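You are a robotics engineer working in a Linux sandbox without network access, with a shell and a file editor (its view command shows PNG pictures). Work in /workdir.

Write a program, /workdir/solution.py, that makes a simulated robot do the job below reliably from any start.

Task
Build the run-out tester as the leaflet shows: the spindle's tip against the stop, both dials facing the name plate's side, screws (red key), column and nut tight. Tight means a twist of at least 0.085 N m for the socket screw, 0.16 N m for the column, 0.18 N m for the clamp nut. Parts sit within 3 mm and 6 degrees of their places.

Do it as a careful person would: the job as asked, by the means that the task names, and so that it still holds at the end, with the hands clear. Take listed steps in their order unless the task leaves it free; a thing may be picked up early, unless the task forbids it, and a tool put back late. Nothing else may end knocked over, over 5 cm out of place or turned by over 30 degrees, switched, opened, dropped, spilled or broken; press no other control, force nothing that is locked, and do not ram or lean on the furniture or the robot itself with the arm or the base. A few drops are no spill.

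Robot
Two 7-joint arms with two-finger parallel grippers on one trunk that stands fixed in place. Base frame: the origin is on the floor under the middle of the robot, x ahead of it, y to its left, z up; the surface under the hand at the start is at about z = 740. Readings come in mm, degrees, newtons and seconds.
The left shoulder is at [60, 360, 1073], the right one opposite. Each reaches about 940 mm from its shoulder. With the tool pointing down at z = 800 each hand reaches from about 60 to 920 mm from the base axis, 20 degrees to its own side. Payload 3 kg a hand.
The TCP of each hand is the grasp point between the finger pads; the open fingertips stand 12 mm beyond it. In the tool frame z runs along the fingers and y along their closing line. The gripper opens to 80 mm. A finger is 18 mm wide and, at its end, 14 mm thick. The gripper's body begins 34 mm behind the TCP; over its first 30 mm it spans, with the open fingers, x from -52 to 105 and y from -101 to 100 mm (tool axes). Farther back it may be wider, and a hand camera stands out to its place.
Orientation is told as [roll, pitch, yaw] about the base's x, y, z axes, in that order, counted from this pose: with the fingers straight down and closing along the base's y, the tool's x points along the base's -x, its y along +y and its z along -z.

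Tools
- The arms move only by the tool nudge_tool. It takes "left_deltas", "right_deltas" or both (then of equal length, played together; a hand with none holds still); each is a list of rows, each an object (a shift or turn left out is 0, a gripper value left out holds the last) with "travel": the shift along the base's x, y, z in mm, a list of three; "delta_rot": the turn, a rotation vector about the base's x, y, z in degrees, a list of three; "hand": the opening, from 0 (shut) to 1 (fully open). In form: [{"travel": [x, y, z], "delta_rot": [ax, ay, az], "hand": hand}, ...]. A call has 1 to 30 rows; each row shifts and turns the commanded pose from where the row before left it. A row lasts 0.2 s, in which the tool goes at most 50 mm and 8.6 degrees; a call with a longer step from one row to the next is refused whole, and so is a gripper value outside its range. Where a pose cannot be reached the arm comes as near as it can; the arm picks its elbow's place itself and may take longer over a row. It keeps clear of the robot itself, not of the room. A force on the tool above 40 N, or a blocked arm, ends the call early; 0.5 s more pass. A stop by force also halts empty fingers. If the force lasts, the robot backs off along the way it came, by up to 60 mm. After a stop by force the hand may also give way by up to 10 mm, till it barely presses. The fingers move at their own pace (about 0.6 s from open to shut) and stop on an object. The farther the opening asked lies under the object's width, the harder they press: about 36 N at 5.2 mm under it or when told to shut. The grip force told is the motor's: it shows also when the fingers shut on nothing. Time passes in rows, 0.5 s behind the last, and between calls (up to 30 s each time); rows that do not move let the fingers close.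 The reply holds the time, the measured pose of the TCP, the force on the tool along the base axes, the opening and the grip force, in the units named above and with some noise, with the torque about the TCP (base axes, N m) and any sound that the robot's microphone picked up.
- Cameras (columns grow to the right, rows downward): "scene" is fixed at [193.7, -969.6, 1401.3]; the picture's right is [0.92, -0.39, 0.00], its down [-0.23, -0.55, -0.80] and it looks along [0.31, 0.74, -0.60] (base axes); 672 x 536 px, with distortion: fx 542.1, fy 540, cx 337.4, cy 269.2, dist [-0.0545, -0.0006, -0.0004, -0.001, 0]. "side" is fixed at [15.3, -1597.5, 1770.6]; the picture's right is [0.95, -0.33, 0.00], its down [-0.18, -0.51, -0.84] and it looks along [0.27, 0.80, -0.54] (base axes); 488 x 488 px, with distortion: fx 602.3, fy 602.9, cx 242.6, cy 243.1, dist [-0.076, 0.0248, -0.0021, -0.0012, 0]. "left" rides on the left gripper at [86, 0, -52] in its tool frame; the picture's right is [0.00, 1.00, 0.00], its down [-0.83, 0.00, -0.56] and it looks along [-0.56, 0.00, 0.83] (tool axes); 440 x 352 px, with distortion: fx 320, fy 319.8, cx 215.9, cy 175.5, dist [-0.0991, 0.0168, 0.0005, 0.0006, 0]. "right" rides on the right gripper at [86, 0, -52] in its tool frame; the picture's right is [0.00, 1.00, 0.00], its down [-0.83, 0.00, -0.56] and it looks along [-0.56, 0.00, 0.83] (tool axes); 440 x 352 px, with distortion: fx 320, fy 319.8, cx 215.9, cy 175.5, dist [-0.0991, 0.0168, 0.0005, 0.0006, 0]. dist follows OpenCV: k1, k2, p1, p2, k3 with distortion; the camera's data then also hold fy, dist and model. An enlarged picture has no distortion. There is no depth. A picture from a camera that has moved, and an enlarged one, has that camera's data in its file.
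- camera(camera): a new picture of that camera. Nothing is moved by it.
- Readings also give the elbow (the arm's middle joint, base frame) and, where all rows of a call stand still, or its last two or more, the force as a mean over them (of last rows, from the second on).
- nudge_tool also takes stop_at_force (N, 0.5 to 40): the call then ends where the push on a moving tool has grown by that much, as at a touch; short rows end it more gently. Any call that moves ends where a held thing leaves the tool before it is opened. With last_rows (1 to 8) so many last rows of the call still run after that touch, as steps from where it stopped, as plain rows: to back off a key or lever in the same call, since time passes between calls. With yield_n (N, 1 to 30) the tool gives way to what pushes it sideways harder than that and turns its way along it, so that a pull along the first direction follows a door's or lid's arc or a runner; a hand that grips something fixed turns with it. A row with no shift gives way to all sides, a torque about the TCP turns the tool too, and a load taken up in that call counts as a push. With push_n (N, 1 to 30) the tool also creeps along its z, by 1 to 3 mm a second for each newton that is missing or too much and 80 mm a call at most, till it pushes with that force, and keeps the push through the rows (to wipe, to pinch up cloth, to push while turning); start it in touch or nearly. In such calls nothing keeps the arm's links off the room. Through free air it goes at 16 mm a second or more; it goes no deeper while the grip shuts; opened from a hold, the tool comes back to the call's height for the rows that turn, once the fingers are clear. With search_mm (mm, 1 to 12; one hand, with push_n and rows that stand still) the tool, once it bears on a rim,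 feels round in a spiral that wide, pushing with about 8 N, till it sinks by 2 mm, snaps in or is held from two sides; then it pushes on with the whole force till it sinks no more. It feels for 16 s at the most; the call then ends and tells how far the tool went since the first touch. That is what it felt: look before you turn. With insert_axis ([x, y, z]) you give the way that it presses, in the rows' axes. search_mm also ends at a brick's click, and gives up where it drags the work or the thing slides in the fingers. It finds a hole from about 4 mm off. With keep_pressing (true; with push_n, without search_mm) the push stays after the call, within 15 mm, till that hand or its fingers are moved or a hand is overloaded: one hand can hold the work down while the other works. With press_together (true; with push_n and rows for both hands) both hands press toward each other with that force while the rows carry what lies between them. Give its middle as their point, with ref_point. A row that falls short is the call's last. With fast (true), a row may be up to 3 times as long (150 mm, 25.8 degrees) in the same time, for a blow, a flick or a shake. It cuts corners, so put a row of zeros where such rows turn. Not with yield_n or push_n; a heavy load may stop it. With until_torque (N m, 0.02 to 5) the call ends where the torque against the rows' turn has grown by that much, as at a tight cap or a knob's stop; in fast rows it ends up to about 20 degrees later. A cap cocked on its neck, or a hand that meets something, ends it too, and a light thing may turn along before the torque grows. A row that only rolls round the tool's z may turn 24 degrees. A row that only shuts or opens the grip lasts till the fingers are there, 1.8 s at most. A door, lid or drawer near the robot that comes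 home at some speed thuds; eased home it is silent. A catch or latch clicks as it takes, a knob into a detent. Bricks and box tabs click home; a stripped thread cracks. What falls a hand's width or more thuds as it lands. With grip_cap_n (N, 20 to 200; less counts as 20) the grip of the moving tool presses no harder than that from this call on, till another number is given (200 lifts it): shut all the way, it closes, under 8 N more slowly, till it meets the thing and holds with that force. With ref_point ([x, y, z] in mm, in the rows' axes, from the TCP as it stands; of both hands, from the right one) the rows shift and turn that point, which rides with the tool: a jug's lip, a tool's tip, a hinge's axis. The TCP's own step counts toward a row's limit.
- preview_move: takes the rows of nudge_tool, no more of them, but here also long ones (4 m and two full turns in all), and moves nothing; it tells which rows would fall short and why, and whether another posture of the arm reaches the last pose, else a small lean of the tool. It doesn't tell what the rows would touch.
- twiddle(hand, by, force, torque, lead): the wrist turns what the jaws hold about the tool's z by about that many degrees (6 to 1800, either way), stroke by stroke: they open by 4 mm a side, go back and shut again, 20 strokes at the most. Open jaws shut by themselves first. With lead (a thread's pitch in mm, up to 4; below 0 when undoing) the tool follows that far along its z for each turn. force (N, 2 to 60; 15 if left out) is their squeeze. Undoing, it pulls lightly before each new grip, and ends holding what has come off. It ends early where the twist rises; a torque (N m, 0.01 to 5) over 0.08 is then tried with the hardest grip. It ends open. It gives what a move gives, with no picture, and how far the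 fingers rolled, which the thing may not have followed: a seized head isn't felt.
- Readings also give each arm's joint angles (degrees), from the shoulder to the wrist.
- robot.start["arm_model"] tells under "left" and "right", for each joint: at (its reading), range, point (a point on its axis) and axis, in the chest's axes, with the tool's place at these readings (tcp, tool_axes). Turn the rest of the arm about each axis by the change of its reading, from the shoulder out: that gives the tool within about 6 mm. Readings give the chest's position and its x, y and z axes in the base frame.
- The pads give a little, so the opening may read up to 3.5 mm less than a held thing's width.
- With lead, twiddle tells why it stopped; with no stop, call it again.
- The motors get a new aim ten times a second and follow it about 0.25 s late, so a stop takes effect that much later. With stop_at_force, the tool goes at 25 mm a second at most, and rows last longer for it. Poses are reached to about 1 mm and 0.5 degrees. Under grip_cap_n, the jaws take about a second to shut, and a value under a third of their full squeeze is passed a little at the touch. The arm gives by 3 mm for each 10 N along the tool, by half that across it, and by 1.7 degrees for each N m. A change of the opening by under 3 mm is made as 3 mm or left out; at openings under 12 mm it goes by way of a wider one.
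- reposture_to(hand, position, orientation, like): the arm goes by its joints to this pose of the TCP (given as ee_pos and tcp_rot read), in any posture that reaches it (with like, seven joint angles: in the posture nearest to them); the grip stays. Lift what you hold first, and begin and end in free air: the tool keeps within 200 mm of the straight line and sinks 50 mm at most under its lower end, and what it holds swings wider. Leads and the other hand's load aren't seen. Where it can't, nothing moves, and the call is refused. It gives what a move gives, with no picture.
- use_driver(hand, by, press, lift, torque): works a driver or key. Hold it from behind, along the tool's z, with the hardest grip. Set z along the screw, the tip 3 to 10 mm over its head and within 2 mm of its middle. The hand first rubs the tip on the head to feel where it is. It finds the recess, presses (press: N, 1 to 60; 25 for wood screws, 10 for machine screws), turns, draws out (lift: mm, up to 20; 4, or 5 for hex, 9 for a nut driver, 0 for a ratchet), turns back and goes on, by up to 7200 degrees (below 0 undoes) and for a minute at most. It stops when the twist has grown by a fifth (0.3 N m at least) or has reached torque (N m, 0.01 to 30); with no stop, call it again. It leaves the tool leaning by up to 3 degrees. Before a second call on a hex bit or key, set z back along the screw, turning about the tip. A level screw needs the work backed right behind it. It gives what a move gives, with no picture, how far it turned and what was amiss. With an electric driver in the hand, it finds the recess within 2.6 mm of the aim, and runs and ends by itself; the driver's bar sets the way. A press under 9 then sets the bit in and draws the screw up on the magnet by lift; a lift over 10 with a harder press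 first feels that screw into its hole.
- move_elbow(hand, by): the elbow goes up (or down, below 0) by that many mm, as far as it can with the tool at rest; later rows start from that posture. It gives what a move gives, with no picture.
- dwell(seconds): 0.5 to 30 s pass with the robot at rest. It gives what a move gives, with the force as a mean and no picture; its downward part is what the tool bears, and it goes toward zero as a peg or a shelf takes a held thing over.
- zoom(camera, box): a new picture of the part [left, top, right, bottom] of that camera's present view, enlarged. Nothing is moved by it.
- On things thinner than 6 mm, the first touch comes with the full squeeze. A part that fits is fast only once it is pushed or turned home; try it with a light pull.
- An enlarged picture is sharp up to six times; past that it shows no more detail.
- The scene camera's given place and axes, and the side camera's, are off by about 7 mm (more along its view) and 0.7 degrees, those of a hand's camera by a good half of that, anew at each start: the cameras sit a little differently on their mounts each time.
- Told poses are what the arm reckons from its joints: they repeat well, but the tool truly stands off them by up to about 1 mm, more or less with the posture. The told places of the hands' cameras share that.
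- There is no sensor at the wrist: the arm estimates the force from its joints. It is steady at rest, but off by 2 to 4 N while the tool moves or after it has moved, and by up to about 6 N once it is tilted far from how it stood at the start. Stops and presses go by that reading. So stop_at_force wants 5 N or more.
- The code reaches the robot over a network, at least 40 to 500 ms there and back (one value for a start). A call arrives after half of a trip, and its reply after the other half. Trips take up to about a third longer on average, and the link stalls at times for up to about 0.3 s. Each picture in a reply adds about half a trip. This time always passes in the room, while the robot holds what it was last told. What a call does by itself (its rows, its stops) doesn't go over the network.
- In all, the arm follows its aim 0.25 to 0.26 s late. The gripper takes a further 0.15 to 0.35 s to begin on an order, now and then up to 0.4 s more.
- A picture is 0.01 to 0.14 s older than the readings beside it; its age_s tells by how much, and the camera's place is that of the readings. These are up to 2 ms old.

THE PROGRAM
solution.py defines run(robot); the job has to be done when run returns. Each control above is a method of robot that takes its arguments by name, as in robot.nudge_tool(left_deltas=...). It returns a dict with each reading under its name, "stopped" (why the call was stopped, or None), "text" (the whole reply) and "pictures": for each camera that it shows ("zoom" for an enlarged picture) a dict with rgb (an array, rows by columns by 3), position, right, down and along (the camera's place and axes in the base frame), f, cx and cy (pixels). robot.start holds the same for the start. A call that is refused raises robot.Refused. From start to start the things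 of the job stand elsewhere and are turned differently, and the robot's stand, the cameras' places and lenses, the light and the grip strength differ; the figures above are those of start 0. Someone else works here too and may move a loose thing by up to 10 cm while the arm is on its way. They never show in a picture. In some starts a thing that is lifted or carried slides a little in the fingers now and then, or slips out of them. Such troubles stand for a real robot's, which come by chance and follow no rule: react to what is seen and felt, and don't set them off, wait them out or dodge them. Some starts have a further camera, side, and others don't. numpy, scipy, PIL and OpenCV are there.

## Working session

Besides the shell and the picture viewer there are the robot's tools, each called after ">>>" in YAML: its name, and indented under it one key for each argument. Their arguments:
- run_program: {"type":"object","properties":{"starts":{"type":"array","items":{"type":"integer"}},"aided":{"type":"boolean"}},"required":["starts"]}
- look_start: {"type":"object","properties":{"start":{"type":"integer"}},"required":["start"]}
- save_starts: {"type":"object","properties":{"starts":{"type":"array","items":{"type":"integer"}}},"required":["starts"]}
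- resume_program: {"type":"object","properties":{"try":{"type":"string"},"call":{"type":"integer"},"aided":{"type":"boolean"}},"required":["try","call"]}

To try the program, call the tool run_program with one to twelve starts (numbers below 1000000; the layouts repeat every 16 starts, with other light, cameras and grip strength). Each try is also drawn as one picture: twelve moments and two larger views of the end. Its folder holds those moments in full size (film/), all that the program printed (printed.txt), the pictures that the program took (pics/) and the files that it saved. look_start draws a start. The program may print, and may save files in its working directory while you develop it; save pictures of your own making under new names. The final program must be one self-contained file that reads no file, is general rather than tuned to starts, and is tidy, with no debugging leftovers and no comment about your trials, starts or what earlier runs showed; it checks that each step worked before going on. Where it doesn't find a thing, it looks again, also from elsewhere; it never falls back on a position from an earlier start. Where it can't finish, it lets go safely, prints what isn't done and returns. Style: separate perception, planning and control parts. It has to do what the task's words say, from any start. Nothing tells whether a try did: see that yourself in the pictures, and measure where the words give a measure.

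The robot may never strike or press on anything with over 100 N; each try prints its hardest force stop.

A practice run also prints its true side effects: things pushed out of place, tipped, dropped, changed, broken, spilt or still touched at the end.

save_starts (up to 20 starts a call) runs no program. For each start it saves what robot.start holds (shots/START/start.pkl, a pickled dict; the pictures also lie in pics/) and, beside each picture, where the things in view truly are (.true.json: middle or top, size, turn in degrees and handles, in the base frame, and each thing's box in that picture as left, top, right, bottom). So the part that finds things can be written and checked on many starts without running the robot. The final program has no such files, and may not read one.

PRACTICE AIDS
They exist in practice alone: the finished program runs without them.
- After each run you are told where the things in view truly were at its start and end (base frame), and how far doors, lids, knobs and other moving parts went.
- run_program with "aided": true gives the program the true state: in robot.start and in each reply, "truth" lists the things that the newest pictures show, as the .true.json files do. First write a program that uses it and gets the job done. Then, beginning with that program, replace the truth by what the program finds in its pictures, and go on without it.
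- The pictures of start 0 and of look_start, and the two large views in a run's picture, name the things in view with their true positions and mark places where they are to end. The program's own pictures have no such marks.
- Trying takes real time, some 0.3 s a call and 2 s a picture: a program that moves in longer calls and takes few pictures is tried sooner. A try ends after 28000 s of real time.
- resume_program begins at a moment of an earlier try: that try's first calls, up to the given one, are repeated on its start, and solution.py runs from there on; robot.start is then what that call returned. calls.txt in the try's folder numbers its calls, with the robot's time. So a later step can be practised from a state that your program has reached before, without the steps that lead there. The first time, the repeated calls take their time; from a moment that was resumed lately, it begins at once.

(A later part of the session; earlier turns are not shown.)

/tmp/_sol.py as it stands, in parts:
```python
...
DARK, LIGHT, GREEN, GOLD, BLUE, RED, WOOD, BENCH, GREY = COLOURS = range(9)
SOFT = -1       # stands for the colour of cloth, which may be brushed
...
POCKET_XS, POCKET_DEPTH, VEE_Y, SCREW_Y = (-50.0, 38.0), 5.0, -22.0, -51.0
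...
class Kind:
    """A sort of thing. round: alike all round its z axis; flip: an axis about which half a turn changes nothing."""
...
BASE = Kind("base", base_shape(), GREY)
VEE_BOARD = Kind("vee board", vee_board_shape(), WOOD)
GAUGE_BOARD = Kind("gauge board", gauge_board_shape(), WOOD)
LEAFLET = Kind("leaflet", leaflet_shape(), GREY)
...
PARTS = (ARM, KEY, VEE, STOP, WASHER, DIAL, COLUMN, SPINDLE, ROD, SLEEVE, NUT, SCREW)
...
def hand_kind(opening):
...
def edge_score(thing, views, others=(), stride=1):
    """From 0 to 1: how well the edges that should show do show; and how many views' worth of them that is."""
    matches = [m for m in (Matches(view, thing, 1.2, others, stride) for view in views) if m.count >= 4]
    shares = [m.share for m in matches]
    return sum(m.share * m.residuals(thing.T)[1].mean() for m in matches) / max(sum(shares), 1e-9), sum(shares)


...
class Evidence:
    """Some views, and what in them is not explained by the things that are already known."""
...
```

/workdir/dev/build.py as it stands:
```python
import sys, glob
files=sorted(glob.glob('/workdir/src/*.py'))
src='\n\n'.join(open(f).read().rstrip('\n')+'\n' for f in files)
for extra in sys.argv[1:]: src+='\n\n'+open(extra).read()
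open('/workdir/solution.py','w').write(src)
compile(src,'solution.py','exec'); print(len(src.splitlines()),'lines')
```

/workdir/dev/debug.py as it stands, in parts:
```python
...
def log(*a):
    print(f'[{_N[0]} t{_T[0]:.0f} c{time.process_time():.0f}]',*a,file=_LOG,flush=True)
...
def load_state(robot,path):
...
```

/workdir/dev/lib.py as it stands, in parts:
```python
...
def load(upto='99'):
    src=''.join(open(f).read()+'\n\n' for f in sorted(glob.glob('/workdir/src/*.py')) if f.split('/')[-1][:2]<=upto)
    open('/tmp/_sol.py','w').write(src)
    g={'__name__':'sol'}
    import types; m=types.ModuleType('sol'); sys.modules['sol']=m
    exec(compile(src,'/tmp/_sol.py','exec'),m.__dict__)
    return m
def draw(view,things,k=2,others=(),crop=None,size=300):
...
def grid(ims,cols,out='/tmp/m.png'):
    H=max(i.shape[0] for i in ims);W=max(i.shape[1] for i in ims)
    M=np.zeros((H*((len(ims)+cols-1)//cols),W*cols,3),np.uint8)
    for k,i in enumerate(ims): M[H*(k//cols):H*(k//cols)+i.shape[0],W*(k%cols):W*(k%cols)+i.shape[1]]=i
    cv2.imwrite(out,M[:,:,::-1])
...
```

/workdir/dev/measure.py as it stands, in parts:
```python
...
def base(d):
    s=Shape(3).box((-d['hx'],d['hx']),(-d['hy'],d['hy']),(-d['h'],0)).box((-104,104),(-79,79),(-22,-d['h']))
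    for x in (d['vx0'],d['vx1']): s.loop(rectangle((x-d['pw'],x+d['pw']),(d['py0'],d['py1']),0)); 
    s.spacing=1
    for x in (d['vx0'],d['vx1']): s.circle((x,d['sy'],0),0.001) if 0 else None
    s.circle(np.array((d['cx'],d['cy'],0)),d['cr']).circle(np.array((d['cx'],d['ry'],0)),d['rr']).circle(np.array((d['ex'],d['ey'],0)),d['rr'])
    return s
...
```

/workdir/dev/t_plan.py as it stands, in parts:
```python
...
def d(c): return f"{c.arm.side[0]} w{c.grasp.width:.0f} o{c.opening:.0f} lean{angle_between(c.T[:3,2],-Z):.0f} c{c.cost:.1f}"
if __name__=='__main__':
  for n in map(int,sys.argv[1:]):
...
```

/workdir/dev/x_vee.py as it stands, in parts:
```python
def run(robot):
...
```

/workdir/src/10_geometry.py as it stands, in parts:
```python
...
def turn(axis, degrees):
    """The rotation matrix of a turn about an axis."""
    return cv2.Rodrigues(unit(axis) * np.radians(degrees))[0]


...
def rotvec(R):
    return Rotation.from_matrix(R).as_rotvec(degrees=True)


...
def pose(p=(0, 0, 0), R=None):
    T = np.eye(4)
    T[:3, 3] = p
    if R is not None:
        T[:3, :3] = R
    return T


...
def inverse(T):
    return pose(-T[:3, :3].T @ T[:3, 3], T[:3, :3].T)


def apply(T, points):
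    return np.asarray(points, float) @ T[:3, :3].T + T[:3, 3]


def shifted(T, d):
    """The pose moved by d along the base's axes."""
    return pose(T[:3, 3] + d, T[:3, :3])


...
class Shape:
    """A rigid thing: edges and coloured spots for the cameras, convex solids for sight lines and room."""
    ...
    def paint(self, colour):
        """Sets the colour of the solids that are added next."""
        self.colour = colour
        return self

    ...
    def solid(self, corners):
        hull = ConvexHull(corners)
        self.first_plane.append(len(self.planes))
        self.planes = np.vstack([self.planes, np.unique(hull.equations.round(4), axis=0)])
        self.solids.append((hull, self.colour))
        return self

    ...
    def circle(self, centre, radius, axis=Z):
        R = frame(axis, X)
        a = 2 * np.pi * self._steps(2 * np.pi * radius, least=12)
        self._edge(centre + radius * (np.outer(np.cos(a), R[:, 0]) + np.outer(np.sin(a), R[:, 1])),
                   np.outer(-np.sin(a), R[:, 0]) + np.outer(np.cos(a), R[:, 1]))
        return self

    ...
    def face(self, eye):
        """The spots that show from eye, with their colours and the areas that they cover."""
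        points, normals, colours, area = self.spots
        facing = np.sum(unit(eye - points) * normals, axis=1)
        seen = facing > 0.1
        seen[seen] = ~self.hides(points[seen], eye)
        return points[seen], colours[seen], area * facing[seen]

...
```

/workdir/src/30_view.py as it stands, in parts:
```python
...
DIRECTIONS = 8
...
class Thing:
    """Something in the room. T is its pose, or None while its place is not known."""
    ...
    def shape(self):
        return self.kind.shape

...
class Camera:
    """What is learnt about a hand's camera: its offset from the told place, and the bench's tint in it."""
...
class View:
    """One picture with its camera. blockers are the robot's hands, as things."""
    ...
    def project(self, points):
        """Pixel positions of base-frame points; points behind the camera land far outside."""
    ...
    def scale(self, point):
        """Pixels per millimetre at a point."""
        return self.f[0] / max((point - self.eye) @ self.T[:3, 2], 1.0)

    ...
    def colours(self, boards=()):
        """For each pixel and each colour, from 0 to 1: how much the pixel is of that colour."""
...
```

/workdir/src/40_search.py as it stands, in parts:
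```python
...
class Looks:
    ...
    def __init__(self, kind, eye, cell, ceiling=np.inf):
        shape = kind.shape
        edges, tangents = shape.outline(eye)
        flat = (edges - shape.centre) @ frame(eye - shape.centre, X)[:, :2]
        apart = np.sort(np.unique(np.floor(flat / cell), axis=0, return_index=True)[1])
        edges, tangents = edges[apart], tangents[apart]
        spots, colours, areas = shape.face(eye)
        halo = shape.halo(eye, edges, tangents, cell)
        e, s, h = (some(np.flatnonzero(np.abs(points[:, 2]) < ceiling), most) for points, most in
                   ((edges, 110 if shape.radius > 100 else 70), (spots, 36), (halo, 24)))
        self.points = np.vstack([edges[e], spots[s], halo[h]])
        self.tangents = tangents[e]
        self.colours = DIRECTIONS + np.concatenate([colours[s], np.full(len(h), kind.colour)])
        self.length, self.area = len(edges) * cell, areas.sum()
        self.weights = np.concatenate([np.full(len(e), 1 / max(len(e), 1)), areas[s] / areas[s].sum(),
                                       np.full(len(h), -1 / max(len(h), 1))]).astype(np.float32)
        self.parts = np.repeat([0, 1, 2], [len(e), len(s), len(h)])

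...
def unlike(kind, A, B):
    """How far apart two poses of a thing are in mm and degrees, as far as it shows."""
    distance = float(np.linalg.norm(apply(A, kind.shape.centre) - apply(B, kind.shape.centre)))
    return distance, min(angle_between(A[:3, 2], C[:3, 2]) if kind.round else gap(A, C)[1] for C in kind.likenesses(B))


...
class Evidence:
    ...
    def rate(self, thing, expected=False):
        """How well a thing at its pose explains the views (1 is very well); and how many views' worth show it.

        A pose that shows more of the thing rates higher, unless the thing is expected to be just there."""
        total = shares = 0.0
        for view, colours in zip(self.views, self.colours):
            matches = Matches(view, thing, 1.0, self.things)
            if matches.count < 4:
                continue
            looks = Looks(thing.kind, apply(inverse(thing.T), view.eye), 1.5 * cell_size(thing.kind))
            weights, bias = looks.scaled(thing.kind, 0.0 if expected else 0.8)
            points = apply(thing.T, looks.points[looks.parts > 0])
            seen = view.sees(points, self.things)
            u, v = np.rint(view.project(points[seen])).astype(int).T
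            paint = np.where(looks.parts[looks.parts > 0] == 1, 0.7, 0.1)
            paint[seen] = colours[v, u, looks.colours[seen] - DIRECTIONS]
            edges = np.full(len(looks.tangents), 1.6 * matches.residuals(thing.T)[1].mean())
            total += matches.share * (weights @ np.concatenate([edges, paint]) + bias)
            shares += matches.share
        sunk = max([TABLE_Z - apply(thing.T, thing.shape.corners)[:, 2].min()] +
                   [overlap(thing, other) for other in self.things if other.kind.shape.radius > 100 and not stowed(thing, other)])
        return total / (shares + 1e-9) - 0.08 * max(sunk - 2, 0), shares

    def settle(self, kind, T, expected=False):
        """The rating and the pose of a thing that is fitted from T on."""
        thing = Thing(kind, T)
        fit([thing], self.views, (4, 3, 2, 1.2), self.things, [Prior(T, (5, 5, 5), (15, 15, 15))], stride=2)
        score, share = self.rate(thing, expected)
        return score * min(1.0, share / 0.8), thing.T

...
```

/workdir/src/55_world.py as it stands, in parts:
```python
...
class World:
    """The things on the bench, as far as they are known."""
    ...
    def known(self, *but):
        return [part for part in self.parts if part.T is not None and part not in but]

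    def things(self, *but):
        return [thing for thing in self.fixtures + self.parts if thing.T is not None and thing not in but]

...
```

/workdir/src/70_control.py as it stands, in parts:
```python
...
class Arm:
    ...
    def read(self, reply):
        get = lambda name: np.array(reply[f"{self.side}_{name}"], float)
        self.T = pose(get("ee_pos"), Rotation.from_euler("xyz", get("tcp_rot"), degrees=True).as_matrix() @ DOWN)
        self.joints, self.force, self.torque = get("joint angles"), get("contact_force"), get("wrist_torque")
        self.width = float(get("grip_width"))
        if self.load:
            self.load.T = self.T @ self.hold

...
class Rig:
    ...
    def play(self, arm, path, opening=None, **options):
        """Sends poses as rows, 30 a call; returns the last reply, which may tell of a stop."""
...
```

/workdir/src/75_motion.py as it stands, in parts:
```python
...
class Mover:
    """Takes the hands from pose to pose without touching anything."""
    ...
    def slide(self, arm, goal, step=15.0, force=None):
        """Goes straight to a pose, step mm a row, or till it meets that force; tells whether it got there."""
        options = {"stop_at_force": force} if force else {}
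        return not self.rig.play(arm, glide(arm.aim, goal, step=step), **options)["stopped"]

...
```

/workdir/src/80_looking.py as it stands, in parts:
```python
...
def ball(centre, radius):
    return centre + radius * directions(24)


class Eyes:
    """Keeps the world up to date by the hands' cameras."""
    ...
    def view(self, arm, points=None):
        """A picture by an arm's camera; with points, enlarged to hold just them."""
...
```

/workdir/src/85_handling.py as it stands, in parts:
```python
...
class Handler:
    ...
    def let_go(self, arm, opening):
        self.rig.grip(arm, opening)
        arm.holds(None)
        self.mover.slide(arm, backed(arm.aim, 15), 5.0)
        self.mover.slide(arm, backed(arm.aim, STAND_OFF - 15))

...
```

```bash
cd /workdir && for n in 34 39; do echo == $n; cut -c1-220 runs/010_start$n/log.txt | grep -v "confirm.*True 0.[6-9]" | grep -v "confirm.*True 1"; done; ls runs/010_start32 runs/010_start32/film
```

```text
== 34
[17 t18 c4] base [451.3, 21.9, 761.8] z[0.0, 0.0, 1.0] yaw127 [('vee board', 1.66, [406.0, 315.0], 89), ('vee board', 1.29, [419.0, -262.0], 90), ('leaflet', 2.16, [703.0, -275.0], -90), ('rag', 0.0, [681.0, 80.0], 0)]
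[59 t90 c31] survey [450.3, 22.8, 761.3] z[-0.0, 0.0, 1.0] yaw127 [('gauge ', 1.33), ('key', 1.46), ('vee bl', 1.25), ('vee bl', 0.84), ('end st', 1.25), ('washer', 0.79), ('dial', 0.48), ('dial', 0.44), ('column', 0.7),
[59 t90 c31] STATE surveyed
[64 t124 c32] reposture right [ 79. -27. -53. 160. -25.  57.  20.] [  38.  -16.   -9.  165.   -5.   31. -176.]
[67 t132 c32]     reposture_to r 0 {'hand': 'right', 'position': [359.526839299429, -182.46105338935806, 1030.0], 'orientation': [0.0, 0.0, -149.99999999999997], 'like': [37.69108196133633, -33.58337663876895, -7.0474470
[88 t157 c37] confirm dial True 0.59 None [595.8, -345.7, 758.0] z[0.87, -0.48, 0.12] yaw-177
[112 t199 c40] reposture left [  65.  -44.  -46.  163.  -36.   58. -130.] [   3.   20.   -1.  123.    0.   37. -179.]
[115 t204 c40]     reposture_to l 0 {'hand': 'left', 'position': [500.0, 343.00402673837107, 1030.0], 'orientation': [0.0, 0.0, 180.0], 'like': [2.944447751344877, -15.565397720400671, -0.6948313525963866, 142.1395311757
[149 t254 c44] confirm guide rod True 0.47 None [427.9, 231.0, 800.0] z[0.0, 0.0, 1.0] yaw-106
[161 t273 c45] STATE located
[167 t281 c48] plan vee block 6.7 l w53 o65 lean15 c0.2 G[8.0, -12.0, 7.0] | r w14 o26 lean0 c0.0 G[0.0, -2.0, 22.0] | HO lean58 [540. 180. 860.]
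[172 t292 c48] sight 1.39 [-0.2 -0.1  1.1] 0.5
[174 t295 c48]     nudge_tool l 6 {'stop_at_force': 10.0} F [0.9, 0.3, -0.5] w 65.0 z 755.0 :: left joints allow a turn about the tool's z of: [250.0, -190.0]
[175 t297 c48] gripped w 52.8 missed [ 0.1 -0.7 -0.4] F [ 1.   0.4 -0.4]
[179 t302 c48] in_hand 0.79 [ 0.4 -0.7  1.3] [-0.2 -0.3  0.2]
[183 t310 c48] sight 0.97 [ 1.1 -1.4  1.3] 0.6
[185 t313 c48]     nudge_tool r 6 {'stop_at_force': 10.0} F [-2.1, -2.1, -0.1] w 26.0 z 866.7 :: right joints allow a turn about the tool's z of: [300.0, -90.0]
[186 t315 c48] gripped w 14.0 missed [ 0.4  0.1 -0.3] F [-3.6 -3.3  0. ]
[195 t325 c49] base_in 0.50 [-0.2  2.  -0.2] [-0.19 -0.08  0.16]
[195 t325 c49] in_hand 0.66 [-0.3 -1.7 -0.6] [-0.1  0.1 -0.4]
[195 t325 c49] base 0.49970188857773445 [-0.21  2.01 -0.15] (2.0227795751625997, 0.2593510394917954) hold 0.6560689700406598 [-0.24 -1.63 -0.57] [-0.11  0.13 -0.38]
[195 t325 c49] STATE hover
[195 t325 c49] end MB 501
== 39
[17 t17 c4] base [582.9, 48.3, 763.3] z[-0.0, 0.0, 1.0] yaw86 [('vee board', 1.58, [620.0, 362.0], 87), ('vee board', 1.33, [608.0, -249.0], 88), ('leaflet', 1.96, [883.0, -250.0], -77), ('rag', 0.0, [892.0, 130.0], 0)]
[48 t55 c5] reposture left [-16. -33.  -5. 149.  -3.  64.  40.] [ 58.  23. -23. 113.  12.  47.  89.]
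[51 t60 c5]     reposture_to l 0 {'hand': 'left', 'position': [500.0, -3.7935031768363174, 1030.0], 'orientation': [0.0, 0.0, 59.99999999999999], 'like': [64.28072363871566, 6.889790144786853, -25.39405213206401, 116.943
[60 t69 c31] survey [579.5, 46.6, 761.6] z[-0.0, 0.0, 1.0] yaw-95 [('gauge ', 1.26), ('key', 1.4), ('vee bl', 0.9), ('vee bl', 0.75), ('end st', 1.39), ('washer', 1.27), ('dial', 0.78), ('dial', 0.78), ('column', 0.95), 
[60 t69 c31] STATE surveyed
[92 t139 c36] reposture right [ 53.  33. -55. 117.  36.  48. -23.] [ -6.  -1.   4. 144.  -0.  54.  -1.]
[95 t148 c36]     reposture_to r 0 {'hand': 'right', 'position': [456.81969907284173, -369.2207821095673, 1030.0], 'orientation': [0.0, 17.00000000000001, 0.0], 'like': [-5.628479781788647, -13.187936803542879, 4.2643200
[146 t210 c41] confirm guide rod True 0.43 None [637.1, 273.5, 800.0] z[0.0, -0.0, 1.0] yaw-87
[158 t223 c42] STATE located
[164 t229 c43] plan vee block 0.0 l w14 o26 lean0 c0.0 G[0.0, -2.0, 22.0] | l w14 o26 lean0 c0.0 G[0.0, -2.0, 22.0]
[169 t238 c43] sight 1.22 [ 0.2 -0.8 -0.3] 0.4
[171 t241 c43]     nudge_tool l 6 {'stop_at_force': 10.0} F [1.3, 0.3, -0.5] w 26.3 z 771.5 :: left joints allow a turn about the tool's z of: [100.0, -320.0]
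[172 t242 c43] gripped w 14.1 missed [-0.7 -0.4 -0.5] F [ 1.3  0.4 -0.4]
[177 t247 c43] base_in 0.56 [0.4 1.  0.7] [-0.    0.02 -0.19]
[177 t247 c43] in_hand 0.74 [-0.5 -1.2 -0.1] [-0.3 -0.6 -0.9]
[177 t247 c43] base 0.5616409311078351 [0.39 1.   0.74] (1.3039827826373511, 0.19193230700966168) hold 0.744907270523569 [-0.73 -1.11 -0.13] [-0.34 -0.57 -0.89]
[177 t247 c43] STATE hover
[177 t247 c43] end MB 464
runs/010_start32:
calls.txt
film
film.png
log.txt
pics
printed.txt
solution.py
state_308.pkl
state_325.pkl
state_57.pkl
views.pkl

runs/010_start32/film:
00_0s.png
01_18s.png
02_44s.png
03_86s.png
04_111s.png
05_149s.png
06_177s.png
07_223s.png
08_268s.png
09_316s.png
10_391s.png
11_449s.png
```

View /workdir/runs/010_start32/film.png

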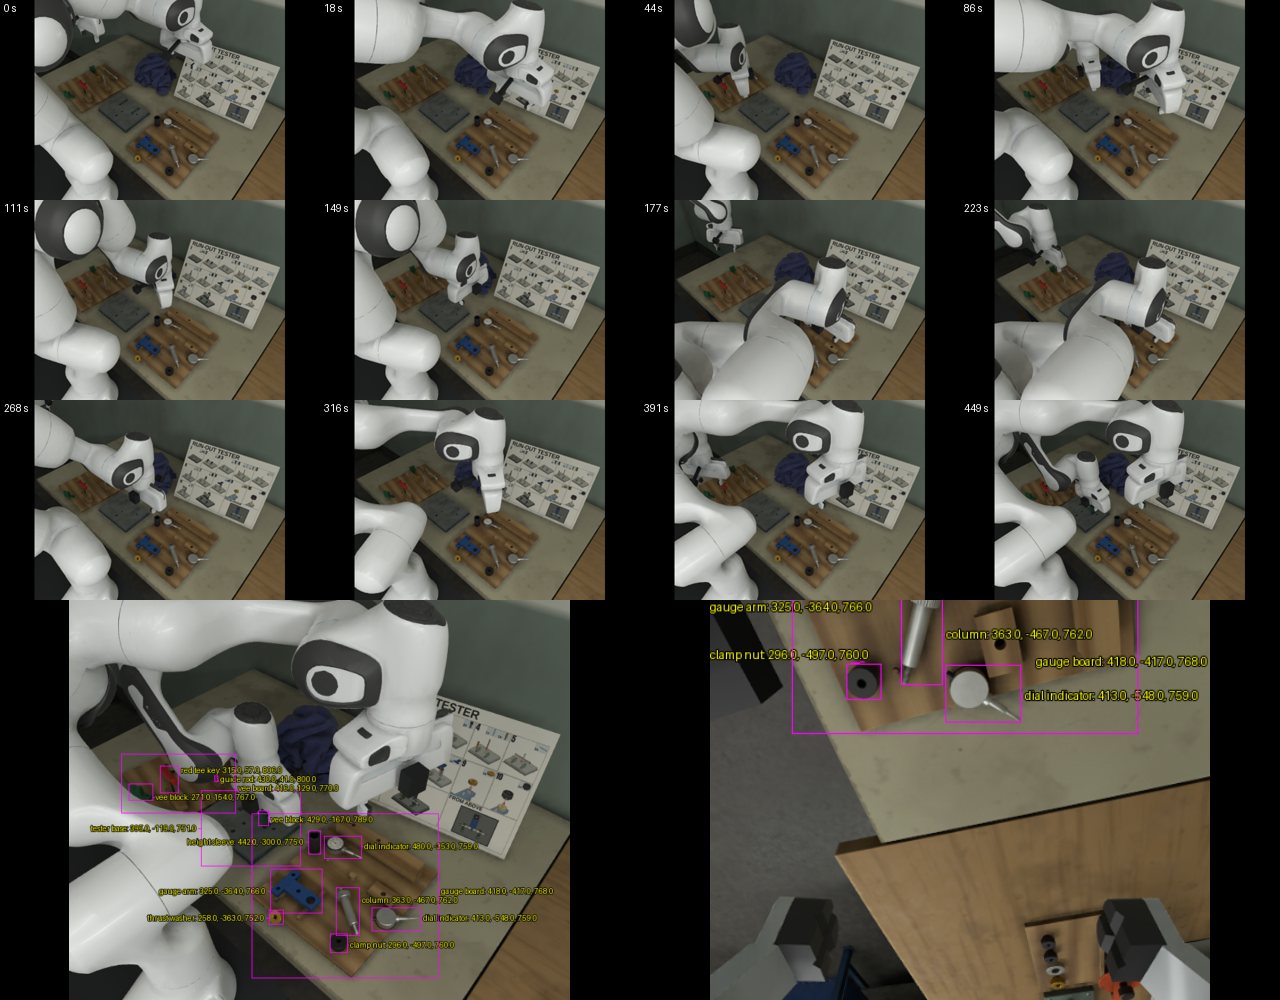

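```bash
cd /workdir && cat runs/010_start32/printed.txt | cut -c1-400 | head -40; sed -n 1,6p runs/010_start32/calls.txt | cut -c1-200; ls runs/010_start32/pics | head -5
```

```text
1 0.1 s preview_move
2 2.3 s nudge_tool
3 2.3 s camera
4 2.4 s preview_move
5 4.2 s nudge_tool
6 4.2 s camera
000_left.json
000_left.png
000_right.json
000_right.png
000_scene.json
```

```bash
cd /workdir && cat > dev/rv.py <<'EOF'
"""Replay helpers for views.pkl of a run."""
import sys,time; sys.path.insert(0,'/workdir/dev'); from lib import *
S=load(); from sol import *
KINDS={k.name:k for k in PARTS+(BASE,VEE_BOARD,GAUGE_BOARD,LEAFLET)}
def records(run):
    out=[]; f=open(glob.glob(f'/workdir/runs/{run}/views.pkl')[0],'rb')
    while True:
        try: out.append(pickle.load(f))
        except EOFError: return out
def _thing(k,T): return Thing(KINDS[k] if isinstance(k,str) else Kind('rag',Shape(8,SOFT).solid(k),SOFT),T)
def world_of(d):
    th=[_thing(*t) for t in d['things']]; w=World(); n=len(w.parts); nb=d.get('nb',2)
    w.base,w.boards,w.scenery,w.parts=th[0],th[1:1+nb],th[1+nb:-n],th[-n:]; w.built=[w.parts[i] for i in d.get('built',[])]
    return w
def view_of(d,cam=None):
    c=cam or Camera()
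    if not cam: c.mount,c.bench=d['mount'],d['bench']
    v=View({**d['pic'],'rgb':cv2.imdecode(d['pic']['rgb'],1)},c,[Thing(hand_kind(round(w)),T) for w,T in d['hands']]); v.n=d['n']; v.side=d['side']; v.hands=d['hands']
    return v
def between(R,a,b): return [d for d in R if a<=d['n']<=b]
def evid(w,views,*but): return Evidence(views,[t for t in w.fixtures if t.kind.colour!=SOFT],w.known(*but))
def part(w,name,i=0): return [p for p in w.parts if p.kind.name.startswith(name)][i]
if __name__=='__main__':
    ims=[]
    for spec in sys.argv[1:]:   # run:a:b[:name[:i]]
        run,a,b,*nm=spec.split(':'); 
        for d in between(records(run),int(a),int(b)):
            w=world_of(d); v=view_of(d); th=[t for t in w.things() if t.kind.colour!=SOFT]
            if nm and nm[0]=='raw': im=v.rgb.copy()
            else: im=draw(v,[part(w,nm[0],int(nm[1]) if nm[1:] else 0)] if nm else th,1,th)
            cv2.putText(im,f"{run[-2:]}:{d['n']}",(3,14),0,0.5,(255,255,0)); ims.append(im)
    grid(ims,min(3,len(ims)) if len(ims)!=4 else 2)
EOF
python dev/rv.py 010_start32:130:138:raw 010_start39:140:146:raw
```

```text
(no output)
```

View /tmp/m.png

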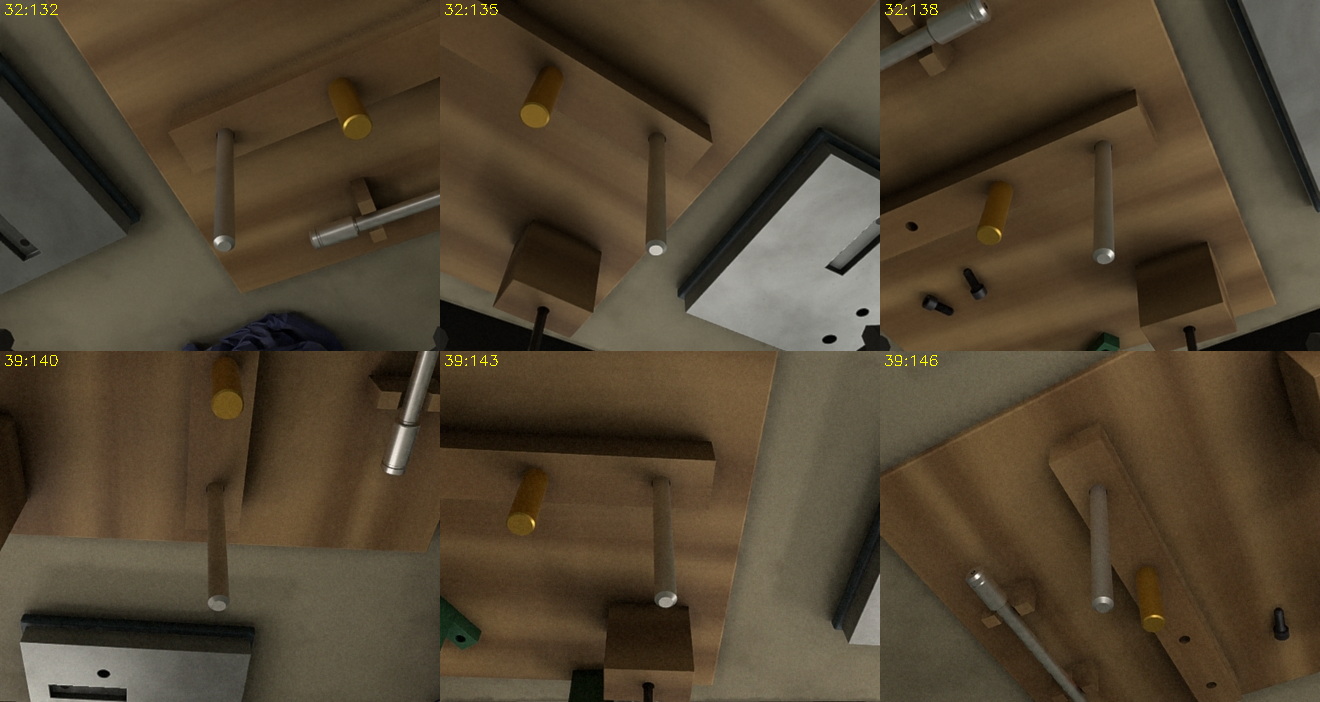

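```bash
cd /workdir && python - <<'EOF'
import re
p='src/10_geometry.py'; s=open(p).read()
s=s.replace('''        """The spots that show from eye, with their colours and the areas that they cover."""''','''        """The spots that show from eye, with their normals, their colours and the areas that they cover."""''')
s=s.replace("return points[seen], colours[seen], area * facing[seen]","return points[seen], normals[seen], colours[seen], area * facing[seen]")
open(p,'w').write(s)
p='src/40_search.py'; s=open(p).read()
s=s.replace("spots, colours, areas = shape.face(eye)","spots, normals, colours, areas = shape.face(eye)")
s=s.replace("self.tangents = tangents[e]\n","self.tangents, self.normals = tangents[e], normals[s]\n")
s=s.replace('''            paint[seen] = colours[v, u, looks.colours[seen] - DIRECTIONS]
''','''            paint[seen] = colours[v, u, looks.colours[seen] - DIRECTIONS]
            upright = np.flatnonzero(np.abs(looks.normals @ thing.T[2, :3]) < 0.1)
            mirrors = upright[looks.colours[upright] == DIRECTIONS + LIGHT]       # they show the bench's colours
            paint[mirrors] = np.maximum(paint[mirrors], 0.55 * (abs(thing.T[2, 2]) > 0.95))
''')
open(p,'w').write(s)
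EOF
cat > dev/t_conf.py <<'EOF'
import sys; sys.path.insert(0,'/workdir/dev'); from rv import *; import re
rng=np.random.default_rng(0)
for run in sys.argv[1:]:
    R=records(run); last=0; seen=set()
    for l in open(f'/workdir/runs/{run}/log.txt'):
        m=re.match(r'\[(\d+) .*?\] (.*)',l)
        if not m: continue
        n=int(m[1]); c=re.match(r'confirm (.*) (True|False) \S+ None \[(.*?)\]',m[2])
        if c:
            ds=[d for d in between(R,last+1,n) if not d['pic']['dist'].any()][-3:]
            w=world_of(ds[0]); views=[view_of(d) for d in ds]; p0=np.array(eval(c[3]))
            p=min((q for q in w.parts if q.kind.name==c[1] and q.T is not None),key=lambda q:np.linalg.norm(q.centre-p0))
            e=evid(w,views,p); a=e.settle(p.kind,p.T); b=e.settle(p.kind,p.T,True); es=edge_score(Thing(p.kind,b[1]),views,e.things)[0]
            bad=[]
            for k in range(6):
                T=shifted(p.T,turn(Z,60*k)@X*(p.shape.radius*0.5+12)); s,T2=e.settle(p.kind,T,True)
                if unlike(p.kind,T2,b[1])[0]>4: bad.append((round(s,2),round(edge_score(Thing(p.kind,T2),views,e.things)[0],2)))
            print(run[-2:],n,f'{c[1]:13s}',c[2][0],f'plain {a[0]:.2f} exp {b[0]:.2f} edge {es:.2f} | bad',max(x for x,_ in bad),max(x for _,x in bad),flush=True)
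        if m[2].startswith(('confirm','STATE')): last=n
EOF
(python dev/t_conf.py 010_start32 010_start34 >/tmp/a.txt & python dev/t_conf.py 010_start39 010_start45 > /tmp/b.txt; wait); cat /tmp/a.txt /tmp/b.txt
```

```text
32 66 gauge arm     T plain 1.41 exp 1.19 edge 0.73 | bad -0.37 0.18
32 73 dial          T plain 0.58 exp 0.53 edge 0.41 | bad -0.36 0.17
32 80 dial          T plain 0.84 exp 0.77 edge 0.54 | bad -0.44 0.11
32 86 column        T plain 0.97 exp 0.92 edge 0.56 | bad -0.13 0.12
32 92 sleeve        T plain 0.96 exp 0.96 edge 0.62 | bad -0.44 0.15
32 98 clamp nut     T plain 0.97 exp 0.99 edge 0.62 | bad -0.47 0.06
32 105 key           T plain 1.12 exp 1.16 edge 0.67 | bad -0.64 0.1
32 111 vee block     T plain 0.70 exp 0.80 edge 0.47 | bad -0.28 0.18
32 117 vee block     T plain 0.69 exp 0.67 edge 0.45 | bad -0.18 0.09
32 123 end stop      T plain 1.02 exp 1.19 edge 0.67 | bad -0.44 0.14
32 129 spindle       T plain 0.88 exp 0.80 edge 0.41 | bad -0.42 0.13
32 138 guide rod     F plain 0.48 exp 0.58 edge 0.46 | bad -0.16 0.08
32 156 guide rod     F plain 0.44 exp 0.56 edge 0.44 | bad -0.03 0.1
32 204 guide rod     F plain -0.60 exp -0.59 edge 0.04 | bad -0.38 0.15
32 271 guide rod     F plain 0.21 exp 0.35 edge 0.37 | bad -0.14 0.09
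32 302 socket screw  T plain 0.93 exp 0.93 edge 0.64 | bad -0.51 0.12
32 308 socket screw  T plain 0.76 exp 0.73 edge 0.47 | bad -0.09 0.29
32 314 vee block     T plain 0.99 exp 1.04 edge 0.58 | bad -0.3 0.15
34 70 gauge arm     T plain 1.30 exp 1.06 edge 0.63 | bad -0.43 0.12
34 76 washer        T plain 0.90 exp 0.85 edge 0.43 | bad -0.47 0.07
34 82 dial          T plain 0.84 exp 0.79 edge 0.49 | bad -0.43 0.1
34 88 dial          T plain 0.59 exp 0.58 edge 0.51 | bad -0.79 0.1
34 94 column        T plain 0.60 exp 0.54 edge 0.44 | bad -0.25 0.11
34 100 sleeve        T plain 0.56 exp 0.59 edge 0.45 | bad -0.41 0.17
34 106 clamp nut     T plain 0.65 exp 0.63 edge 0.41 | bad -0.42 0.06
34 112 key           T plain 0.86 exp 0.98 edge 0.54 | bad -0.58 0.15
34 121 vee block     T plain 1.21 exp 1.06 edge 0.60 | bad -0.43 0.17
34 127 vee block     T plain 1.08 exp 1.01 edge 0.66 | bad -0.31 0.12
34 134 end stop      T plain 0.94 exp 1.13 edge 0.64 | bad -0.45 0.09
34 140 spindle       T plain 0.68 exp 0.62 edge 0.27 | bad -0.43 0.16
34 149 guide rod     T plain 0.52 exp 0.75 edge 0.51 | bad -0.09 0.09
34 155 socket screw  T plain 0.73 exp 0.71 edge 0.49 | bad -0.34 0.16
34 161 socket screw  T plain 0.86 exp 0.84 edge 0.50 | bad -0.15 0.13
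34 167 vee block     T plain 1.01 exp 0.89 edge 0.57 | bad -0.6 0.13
39 68 gauge arm     T plain 1.45 exp 1.24 edge 0.73 | bad -0.3 0.15
39 74 washer        T plain 1.42 exp 1.20 edge 0.65 | bad -0.1 0.12
39 80 dial          T plain 0.76 exp 0.67 edge 0.41 | bad -0.45 0.08
39 86 dial          T plain 0.71 exp 0.62 edge 0.41 | bad -0.32 0.09
39 92 column        T plain 1.00 exp 0.94 edge 0.56 | bad -0.53 0.24
39 101 sleeve        T plain 0.78 exp 0.81 edge 0.61 | bad -0.46 0.12
39 107 clamp nut     T plain 1.10 exp 1.07 edge 0.61 | bad -0.31 0.11
39 113 key           T plain 1.00 exp 1.05 edge 0.66 | bad -0.59 0.12
39 119 vee block     T plain 1.06 exp 0.94 edge 0.66 | bad -0.53 0.09
39 125 vee block     T plain 0.72 exp 0.78 edge 0.56 | bad -0.53 0.15
39 131 end stop      T plain 0.83 exp 1.00 edge 0.54 | bad -0.36 0.13
39 137 spindle       T plain 0.76 exp 0.68 edge 0.34 | bad -0.49 0.13
39 146 guide rod     T plain 0.58 exp 0.72 edge 0.52 | bad -0.02 0.11
39 152 socket screw  T plain 1.14 exp 1.07 edge 0.62 | bad -0.56 0.08
39 158 socket screw  T plain 0.95 exp 0.89 edge 0.53 | bad -0.22 0.2
39 164 vee block     T plain 0.88 exp 0.81 edge 0.62 | bad -0.44 0.08
45 69 gauge arm     T plain 1.30 exp 1.08 edge 0.63 | bad -0.39 0.11
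45 75 washer        T plain 1.37 exp 1.14 edge 0.64 | bad -0.47 0.11
45 81 dial          T plain 0.85 exp 0.78 edge 0.49 | bad -0.54 0.1
45 87 dial          T plain 0.56 exp 0.51 edge 0.36 | bad -0.85 0.09
45 93 column        T plain 0.70 exp 0.66 edge 0.44 | bad -0.67 0.07
45 99 sleeve        T plain 0.87 exp 0.89 edge 0.56 | bad -0.34 0.13
45 105 clamp nut     T plain 0.99 exp 1.01 edge 0.60 | bad -0.45 0.08
45 111 key           T plain 0.78 exp 0.87 edge 0.48 | bad -0.61 0.12
45 120 vee block     T plain 1.11 exp 1.08 edge 0.60 | bad -0.43 0.25
45 126 vee block     T plain 1.01 exp 1.06 edge 0.58 | bad -0.12 0.18
45 133 end stop      T plain 0.92 exp 1.14 edge 0.62 | bad -0.42 0.09
45 139 spindle       T plain 0.66 exp 0.58 edge 0.29 | bad -0.3 0.23
45 145 guide rod     F plain 0.12 exp 0.16 edge 0.29 | bad -0.39 0.21
45 163 guide rod     F plain 0.37 exp 0.57 edge 0.41 | bad -0.16 0.09
45 199 guide rod     T plain 0.68 exp 0.85 edge 0.55 | bad -0.14 0.12
45 205 socket screw  T plain 0.61 exp 0.61 edge 0.39 | bad -0.0 0.18
45 211 socket screw  T plain 0.53 exp 0.49 edge 0.37 | bad -0.17 0.12
45 217 vee block     T plain 0.68 exp 0.77 edge 0.45 | bad -0.74 0.26
```

```bash
cd /workdir && cat > dev/x_ins.py <<'EOF'
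def run(robot):
    import glob
    rig,world,ex=load_state(robot,'/workdir/runs/010_start39/state_177.pkl'); mover=Mover(rig,world); eyes=Eyes(rig,world,mover); h=Handler(rig,world,mover,eyes)
    arm=rig.arms[ex['side']=='right']; part=arm.load
    try:
        G=world.base.T@pose((POCKET_XS[0],VEE_Y,-5)); T=G@inverse(arm.hold)
        err=lambda goal: ((arm.T-goal)[:3,3].round(2).tolist(),rotvec(arm.T[:3,:3]@goal[:3,:3].T).round(2).tolist())
        rng=np.random.default_rng(0)
        for k in range(4):
            goal=shifted(T,(*rng.uniform(-4,4,2),14))
            mover.slide(arm,goal); a=err(goal); mover.settle(arm,goal); b=err(goal)
            sw=[shifted(goal,s*np.array([1,1,0.])) for s in (2.5,2.5,-2.,-2.,1.6,1.6,-1.2,-1.2,.9,.9,-.6,-.6,.3,.3,0)]
            rig.play(arm,sw); c=err(goal)
            down=shifted(goal,-6*Z); mover.slide(arm,down,2.0); d=err(down)
            log('slide',a,'settle',b,'long',c,'down',d)
        mover.settle(arm,shifted(T,9*Z)); log(err(shifted(T,9*Z)))
        for z in (6,4,2,0,-2):
            ok=mover.slide(arm,shifted(T,z*Z),1.0,8.0); log(z,ok,err(T),arm.force)
            if not ok: break
        eyes.view(arm,ball(part.centre,40))
        r=rig.play(arm,[arm.aim]*3,push_n=12,search_mm=4,insert_axis=[0,0,-1]); log(r['text'],err(T))
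        eyes.view(arm,ball(part.centre,40))
        h.let_go(arm,26)
        eyes.view(arm,ball(G[:3,3],50))
    except Exception: log(traceback.format_exc())
EOF
python dev/build.py dev/debug.py dev/x_ins.py
```

```text
2385 lines
```

>>> resume_program:
  try: "010_start39"
  call: 177

```text
start 39: the program ran to its end; ended at 296 s after 28 calls; force stops 0; side effects: none; picture: runs/011_start39/film.png
truly, at the start (base frame, mm): tester base middle [579.0, 47.0, 751.0], turned -95.0 degrees; vee block middle [465.0, 305.0, 767.0], turned 2.0 degrees; vee block middle [530.0, 408.0, 767.0], turned -58.0 degrees; end stop middle [639.0, 333.0, 782.0], turned -93.0 degrees; guide rod middle [636.0, 273.0, 800.0], turned -93.0 degrees; test spindle middle [725.0, 354.0, 770.0], turned 43.0 degrees; height sleeve middle [456.0, -370.0, 775.0], turned -82.0 degrees; gauge arm middle [524.0, -193.0, 766.0], turned 178.0 degrees; thrust washer middle [657.0, -258.0, 754.0], turned 22.0 degrees; dial indicator middle [500.0, -321.0, 759.0], turned 31.0 degrees; dial indicator middle [532.0, -370.0, 759.0], turned -39.0 degrees; socket screw middle [653.0, 485.0, 754.0], turned 127.0 degrees; socket screw middle [588.0, 428.0, 754.0], turned -165.0 degrees; column middle [688.0, -348.0, 761.0], turned 155.0 degrees; clamp nut middle [591.0, -334.0, 760.0], turned 111.0 degrees; red tee key middle [521.0, 279.0, 806.0], turned -93.0 degrees
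truly, at the end (base frame, mm): tester base middle [579.0, 47.0, 751.0], turned -95.0 degrees; vee block middle [465.0, 305.0, 767.0], turned 2.0 degrees; vee block middle [550.0, 100.0, 774.0], turned -95.0 degrees; end stop middle [639.0, 333.0, 782.0], turned -93.0 degrees; guide rod middle [636.0, 273.0, 800.0], turned -93.0 degrees; test spindle middle [725.0, 354.0, 770.0], turned 44.0 degrees; height sleeve middle [456.0, -370.0, 775.0], turned -82.0 degrees; gauge arm middle [524.0, -193.0, 766.0], turned 178.0 degrees; thrust washer middle [657.0, -258.0, 754.0], turned 22.0 degrees; dial indicator middle [500.0, -321.0, 759.0], turned 31.0 degrees; dial indicator middle [532.0, -370.0, 759.0], turned -39.0 degrees; socket screw middle [653.0, 485.0, 754.0], turned 127.0 degrees; socket screw middle [588.0, 428.0, 754.0], turned -165.0 degrees; column middle [688.0, -348.0, 761.0], turned 155.0 degrees; clamp nut middle [591.0, -334.0, 760.0], turned 111.0 degrees; red tee key middle [521.0, 279.0, 806.0], turned -93.0 degrees
```

```bash
cd /workdir && cut -c1-600 runs/011_start39/log.txt; python dev/rv.py 011_start39:0:999
```

```text
[181 t256 c1] slide ([0.71, 0.09, -0.52], [0.04, 0.09, 0.01]) settle ([1.31, 0.49, -0.02], [0.04, 0.09, 0.01]) long ([0.51, 0.99, -0.42], [0.04, 0.09, 0.01]) down ([0.71, 0.69, 0.18], [0.04, 0.09, 0.01])
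[185 t264 c1] slide ([0.38, 0.02, -0.02], [0.04, 0.09, 0.01]) settle ([1.08, 0.72, -0.32], [0.04, 0.09, 0.01]) long ([1.08, 0.42, -0.12], [0.04, 0.09, 0.01]) down ([1.18, 0.32, 0.28], [0.04, 0.09, 0.01])
[189 t272 c1] slide ([0.7, 0.35, 0.48], [0.04, 0.09, 0.01]) settle ([0.7, 0.35, -0.02], [0.04, 0.09, 0.01]) long ([0.8, 0.65, -0.42], [0.04, 0.09, 0.01]) down ([0.5, -0.15, -0.02], [0.04, 0.09, 0.01])
[193 t280 c1] slide ([1.05, 0.61, -0.72], [0.04, 0.09, 0.01]) settle ([1.05, 0.31, 0.08], [0.04, 0.09, 0.01]) long ([0.65, 0.51, -0.42], [0.04, 0.09, 0.01]) down ([0.85, 0.21, 0.08], [0.04, 0.09, 0.01])
[194 t282 c1] ([0.7, 1.05, -0.62], [0.04, 0.09, 0.01])
[195 t283 c1]     nudge_tool l 3 {'stop_at_force': 8.0} F [1.5, -0.8, -1.8] w 14.1 z 784.8 :: left joints allow a turn about the tool's z of: [90.0, -310.0]
[195 t283 c1] 6 True ([0.5, 0.35, 6.28], [0.04, 0.09, 0.01]) [ 1.5 -0.8 -1.8]
[196 t284 c1]     nudge_tool l 2 {'stop_at_force': 8.0} F [1.7, -0.8, 1.7] w 14.1 z 783.5 :: left joints allow a turn about the tool's z of: [90.0, -310.0]
[196 t284 c1] 4 True ([0.5, 0.55, 4.98], [0.16, 0.28, 0.01]) [ 1.7 -0.8  1.7]
[197 t285 c1]     nudge_tool l 2 {'stop_at_force': 8.0} F [2.4, -0.3, 4.7] w 14.1 z 783.4 :: left joints allow a turn about the tool's z of: [90.0, -310.0]
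[197 t285 c1] 2 True ([0.7, 0.35, 4.88], [0.06, 0.29, 0.01]) [ 2.4 -0.3  4.7]
[198 t287 c1]     nudge_tool l 5 {'stop_at_force': 8.0} F [1.6, -0.5, -1.5] w 14.1 z 783.4 :: left joints allow a turn about the tool's z of: [90.0, -310.0] | stopped in row 3 (left hand): the force on the tool changed by as much as was asked; the commanded pose now lies on the row's line, as far along as the tool got
[198 t287 c1] 0 False ([0.9, 0.05, 4.88], [0.04, 0.09, 0.01]) [ 1.6 -0.5 -1.5]
[200 t292 c1]     nudge_tool l 3 {'push_n': 12, 'search_mm': 4, 'insert_axis': [0, 0, -1]} F [0.2, 0.8, 2.7] w 14.1 z 778.5 :: left joints allow a turn about the tool's z of: [90.0, -310.0] | the left tool went since the first touch: [-0.4, -0.2, -5.2] | stopped in row 3 (left hand): it sank and bears again, or is held from two sides; the commanded pose is now the measured one
[200 t292 c1] t: 291.9
left_ee_pos: [561.8, 98.3, 778.5]
left_tcp_rot: [0.1, 0.2, 175.2]
left_contact_force: [0.2, 0.8, 2.7]
left_mean force: [-0.47, -1.71, 5.98]
left_wrist_torque: [-0.02, -0.02, 0.26]
left_grip_width: 14.1
left_finger_force: 34.8
left_joint angles: [-16.9, 43.8, 42.5, 118.8, -50.7, 37.1, -124.1]
left_elbow: [327.9, 383.0, 1259.0]
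right_ee_pos: [400.3, -499.4, 1079.4]
right_tcp_rot: [0.0, 0.2, 60.3]
right_contact_force: [-2.4, 0.8, -0.2]
right_mean force: [-2.37, 0.95, 0.36]
right_wrist_torque: [-0.27, -0.21, -0.03]
right_grip_width: 79.9
right_finger_force: 0.1
right_joint angles: [-2.6, -34.2, -17.9, 148.8, -11.2, 64.6, -72.9]
right_elbow: [-53.9, -379.9, 1378.1]
left joints allow a turn about the tool's z of: [90.0, -310.0]
the left tool went since the first touch: [-0.4, -0.2, -5.2]
chest position: [0.2, 0.2, 1073.1]
chest axes: [[1.0, 0.0, 0.0], [0.0, 1.0, 0.0], [0.0, 0.0, 1.0]]
stopped in row 3 (left hand): it sank and bears again, or is held from two sides; the commanded pose is now the measured one ([0.6, 0.15, -0.02], [-0.23, 0.42, 0.81])
```

View /tmp/m.png

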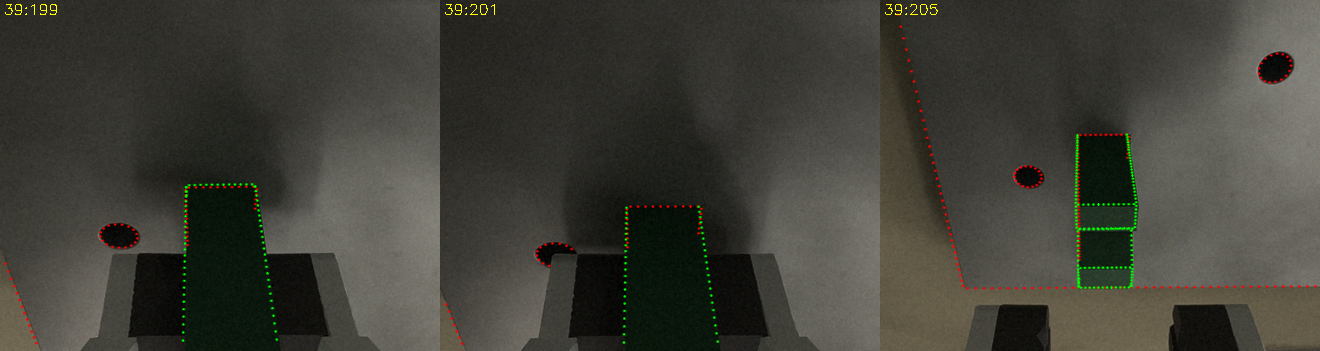

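```bash
cd /workdir && cat > /tmp/f.py <<'EOF'
import sys; sys.path.insert(0,'/workdir/dev'); from rv import *
ims=[]
for run,idx in (('010_start39',0),('010_start32',1),('010_start34',3)):
    d=records(run)[idx]; d2=[x for x in records(run) if x['side']==d['side']][-1]; d['mount']=d2['mount']; v=view_of(d)
    w,T=d['hands'][d['side']=='right']
    for s in (-1,1):
        c=apply(T,(4,s*(w/2+4),4)); im=draw(v,[],crop=(c,17),size=400)
        im=np.clip((im/255.)**0.6*255,0,255).astype(np.uint8).copy()
        k=400/(2*17*v.scale(c)); off=v.project(c)-17*v.scale(c)
        for P in ((9,0,9.5),(6.5,0,12),(-6.5,0,12),(-9,0,9.5),(9,0,-6),(-9,0,-6),(9,14.5,9.5),(6.5,13,12)):
            q=(v.project(apply(T,(P[0],s*(w/2+P[1]),P[2])))-off)*k; cv2.circle(im,tuple(q.astype(int).tolist()),2,(255,0,0),-1)
        ims.append(im)
grid([ims[i] for i in (0,2,4,1,3,5)],3)
EOF
python /tmp/f.py
```

```text
(no output)
```

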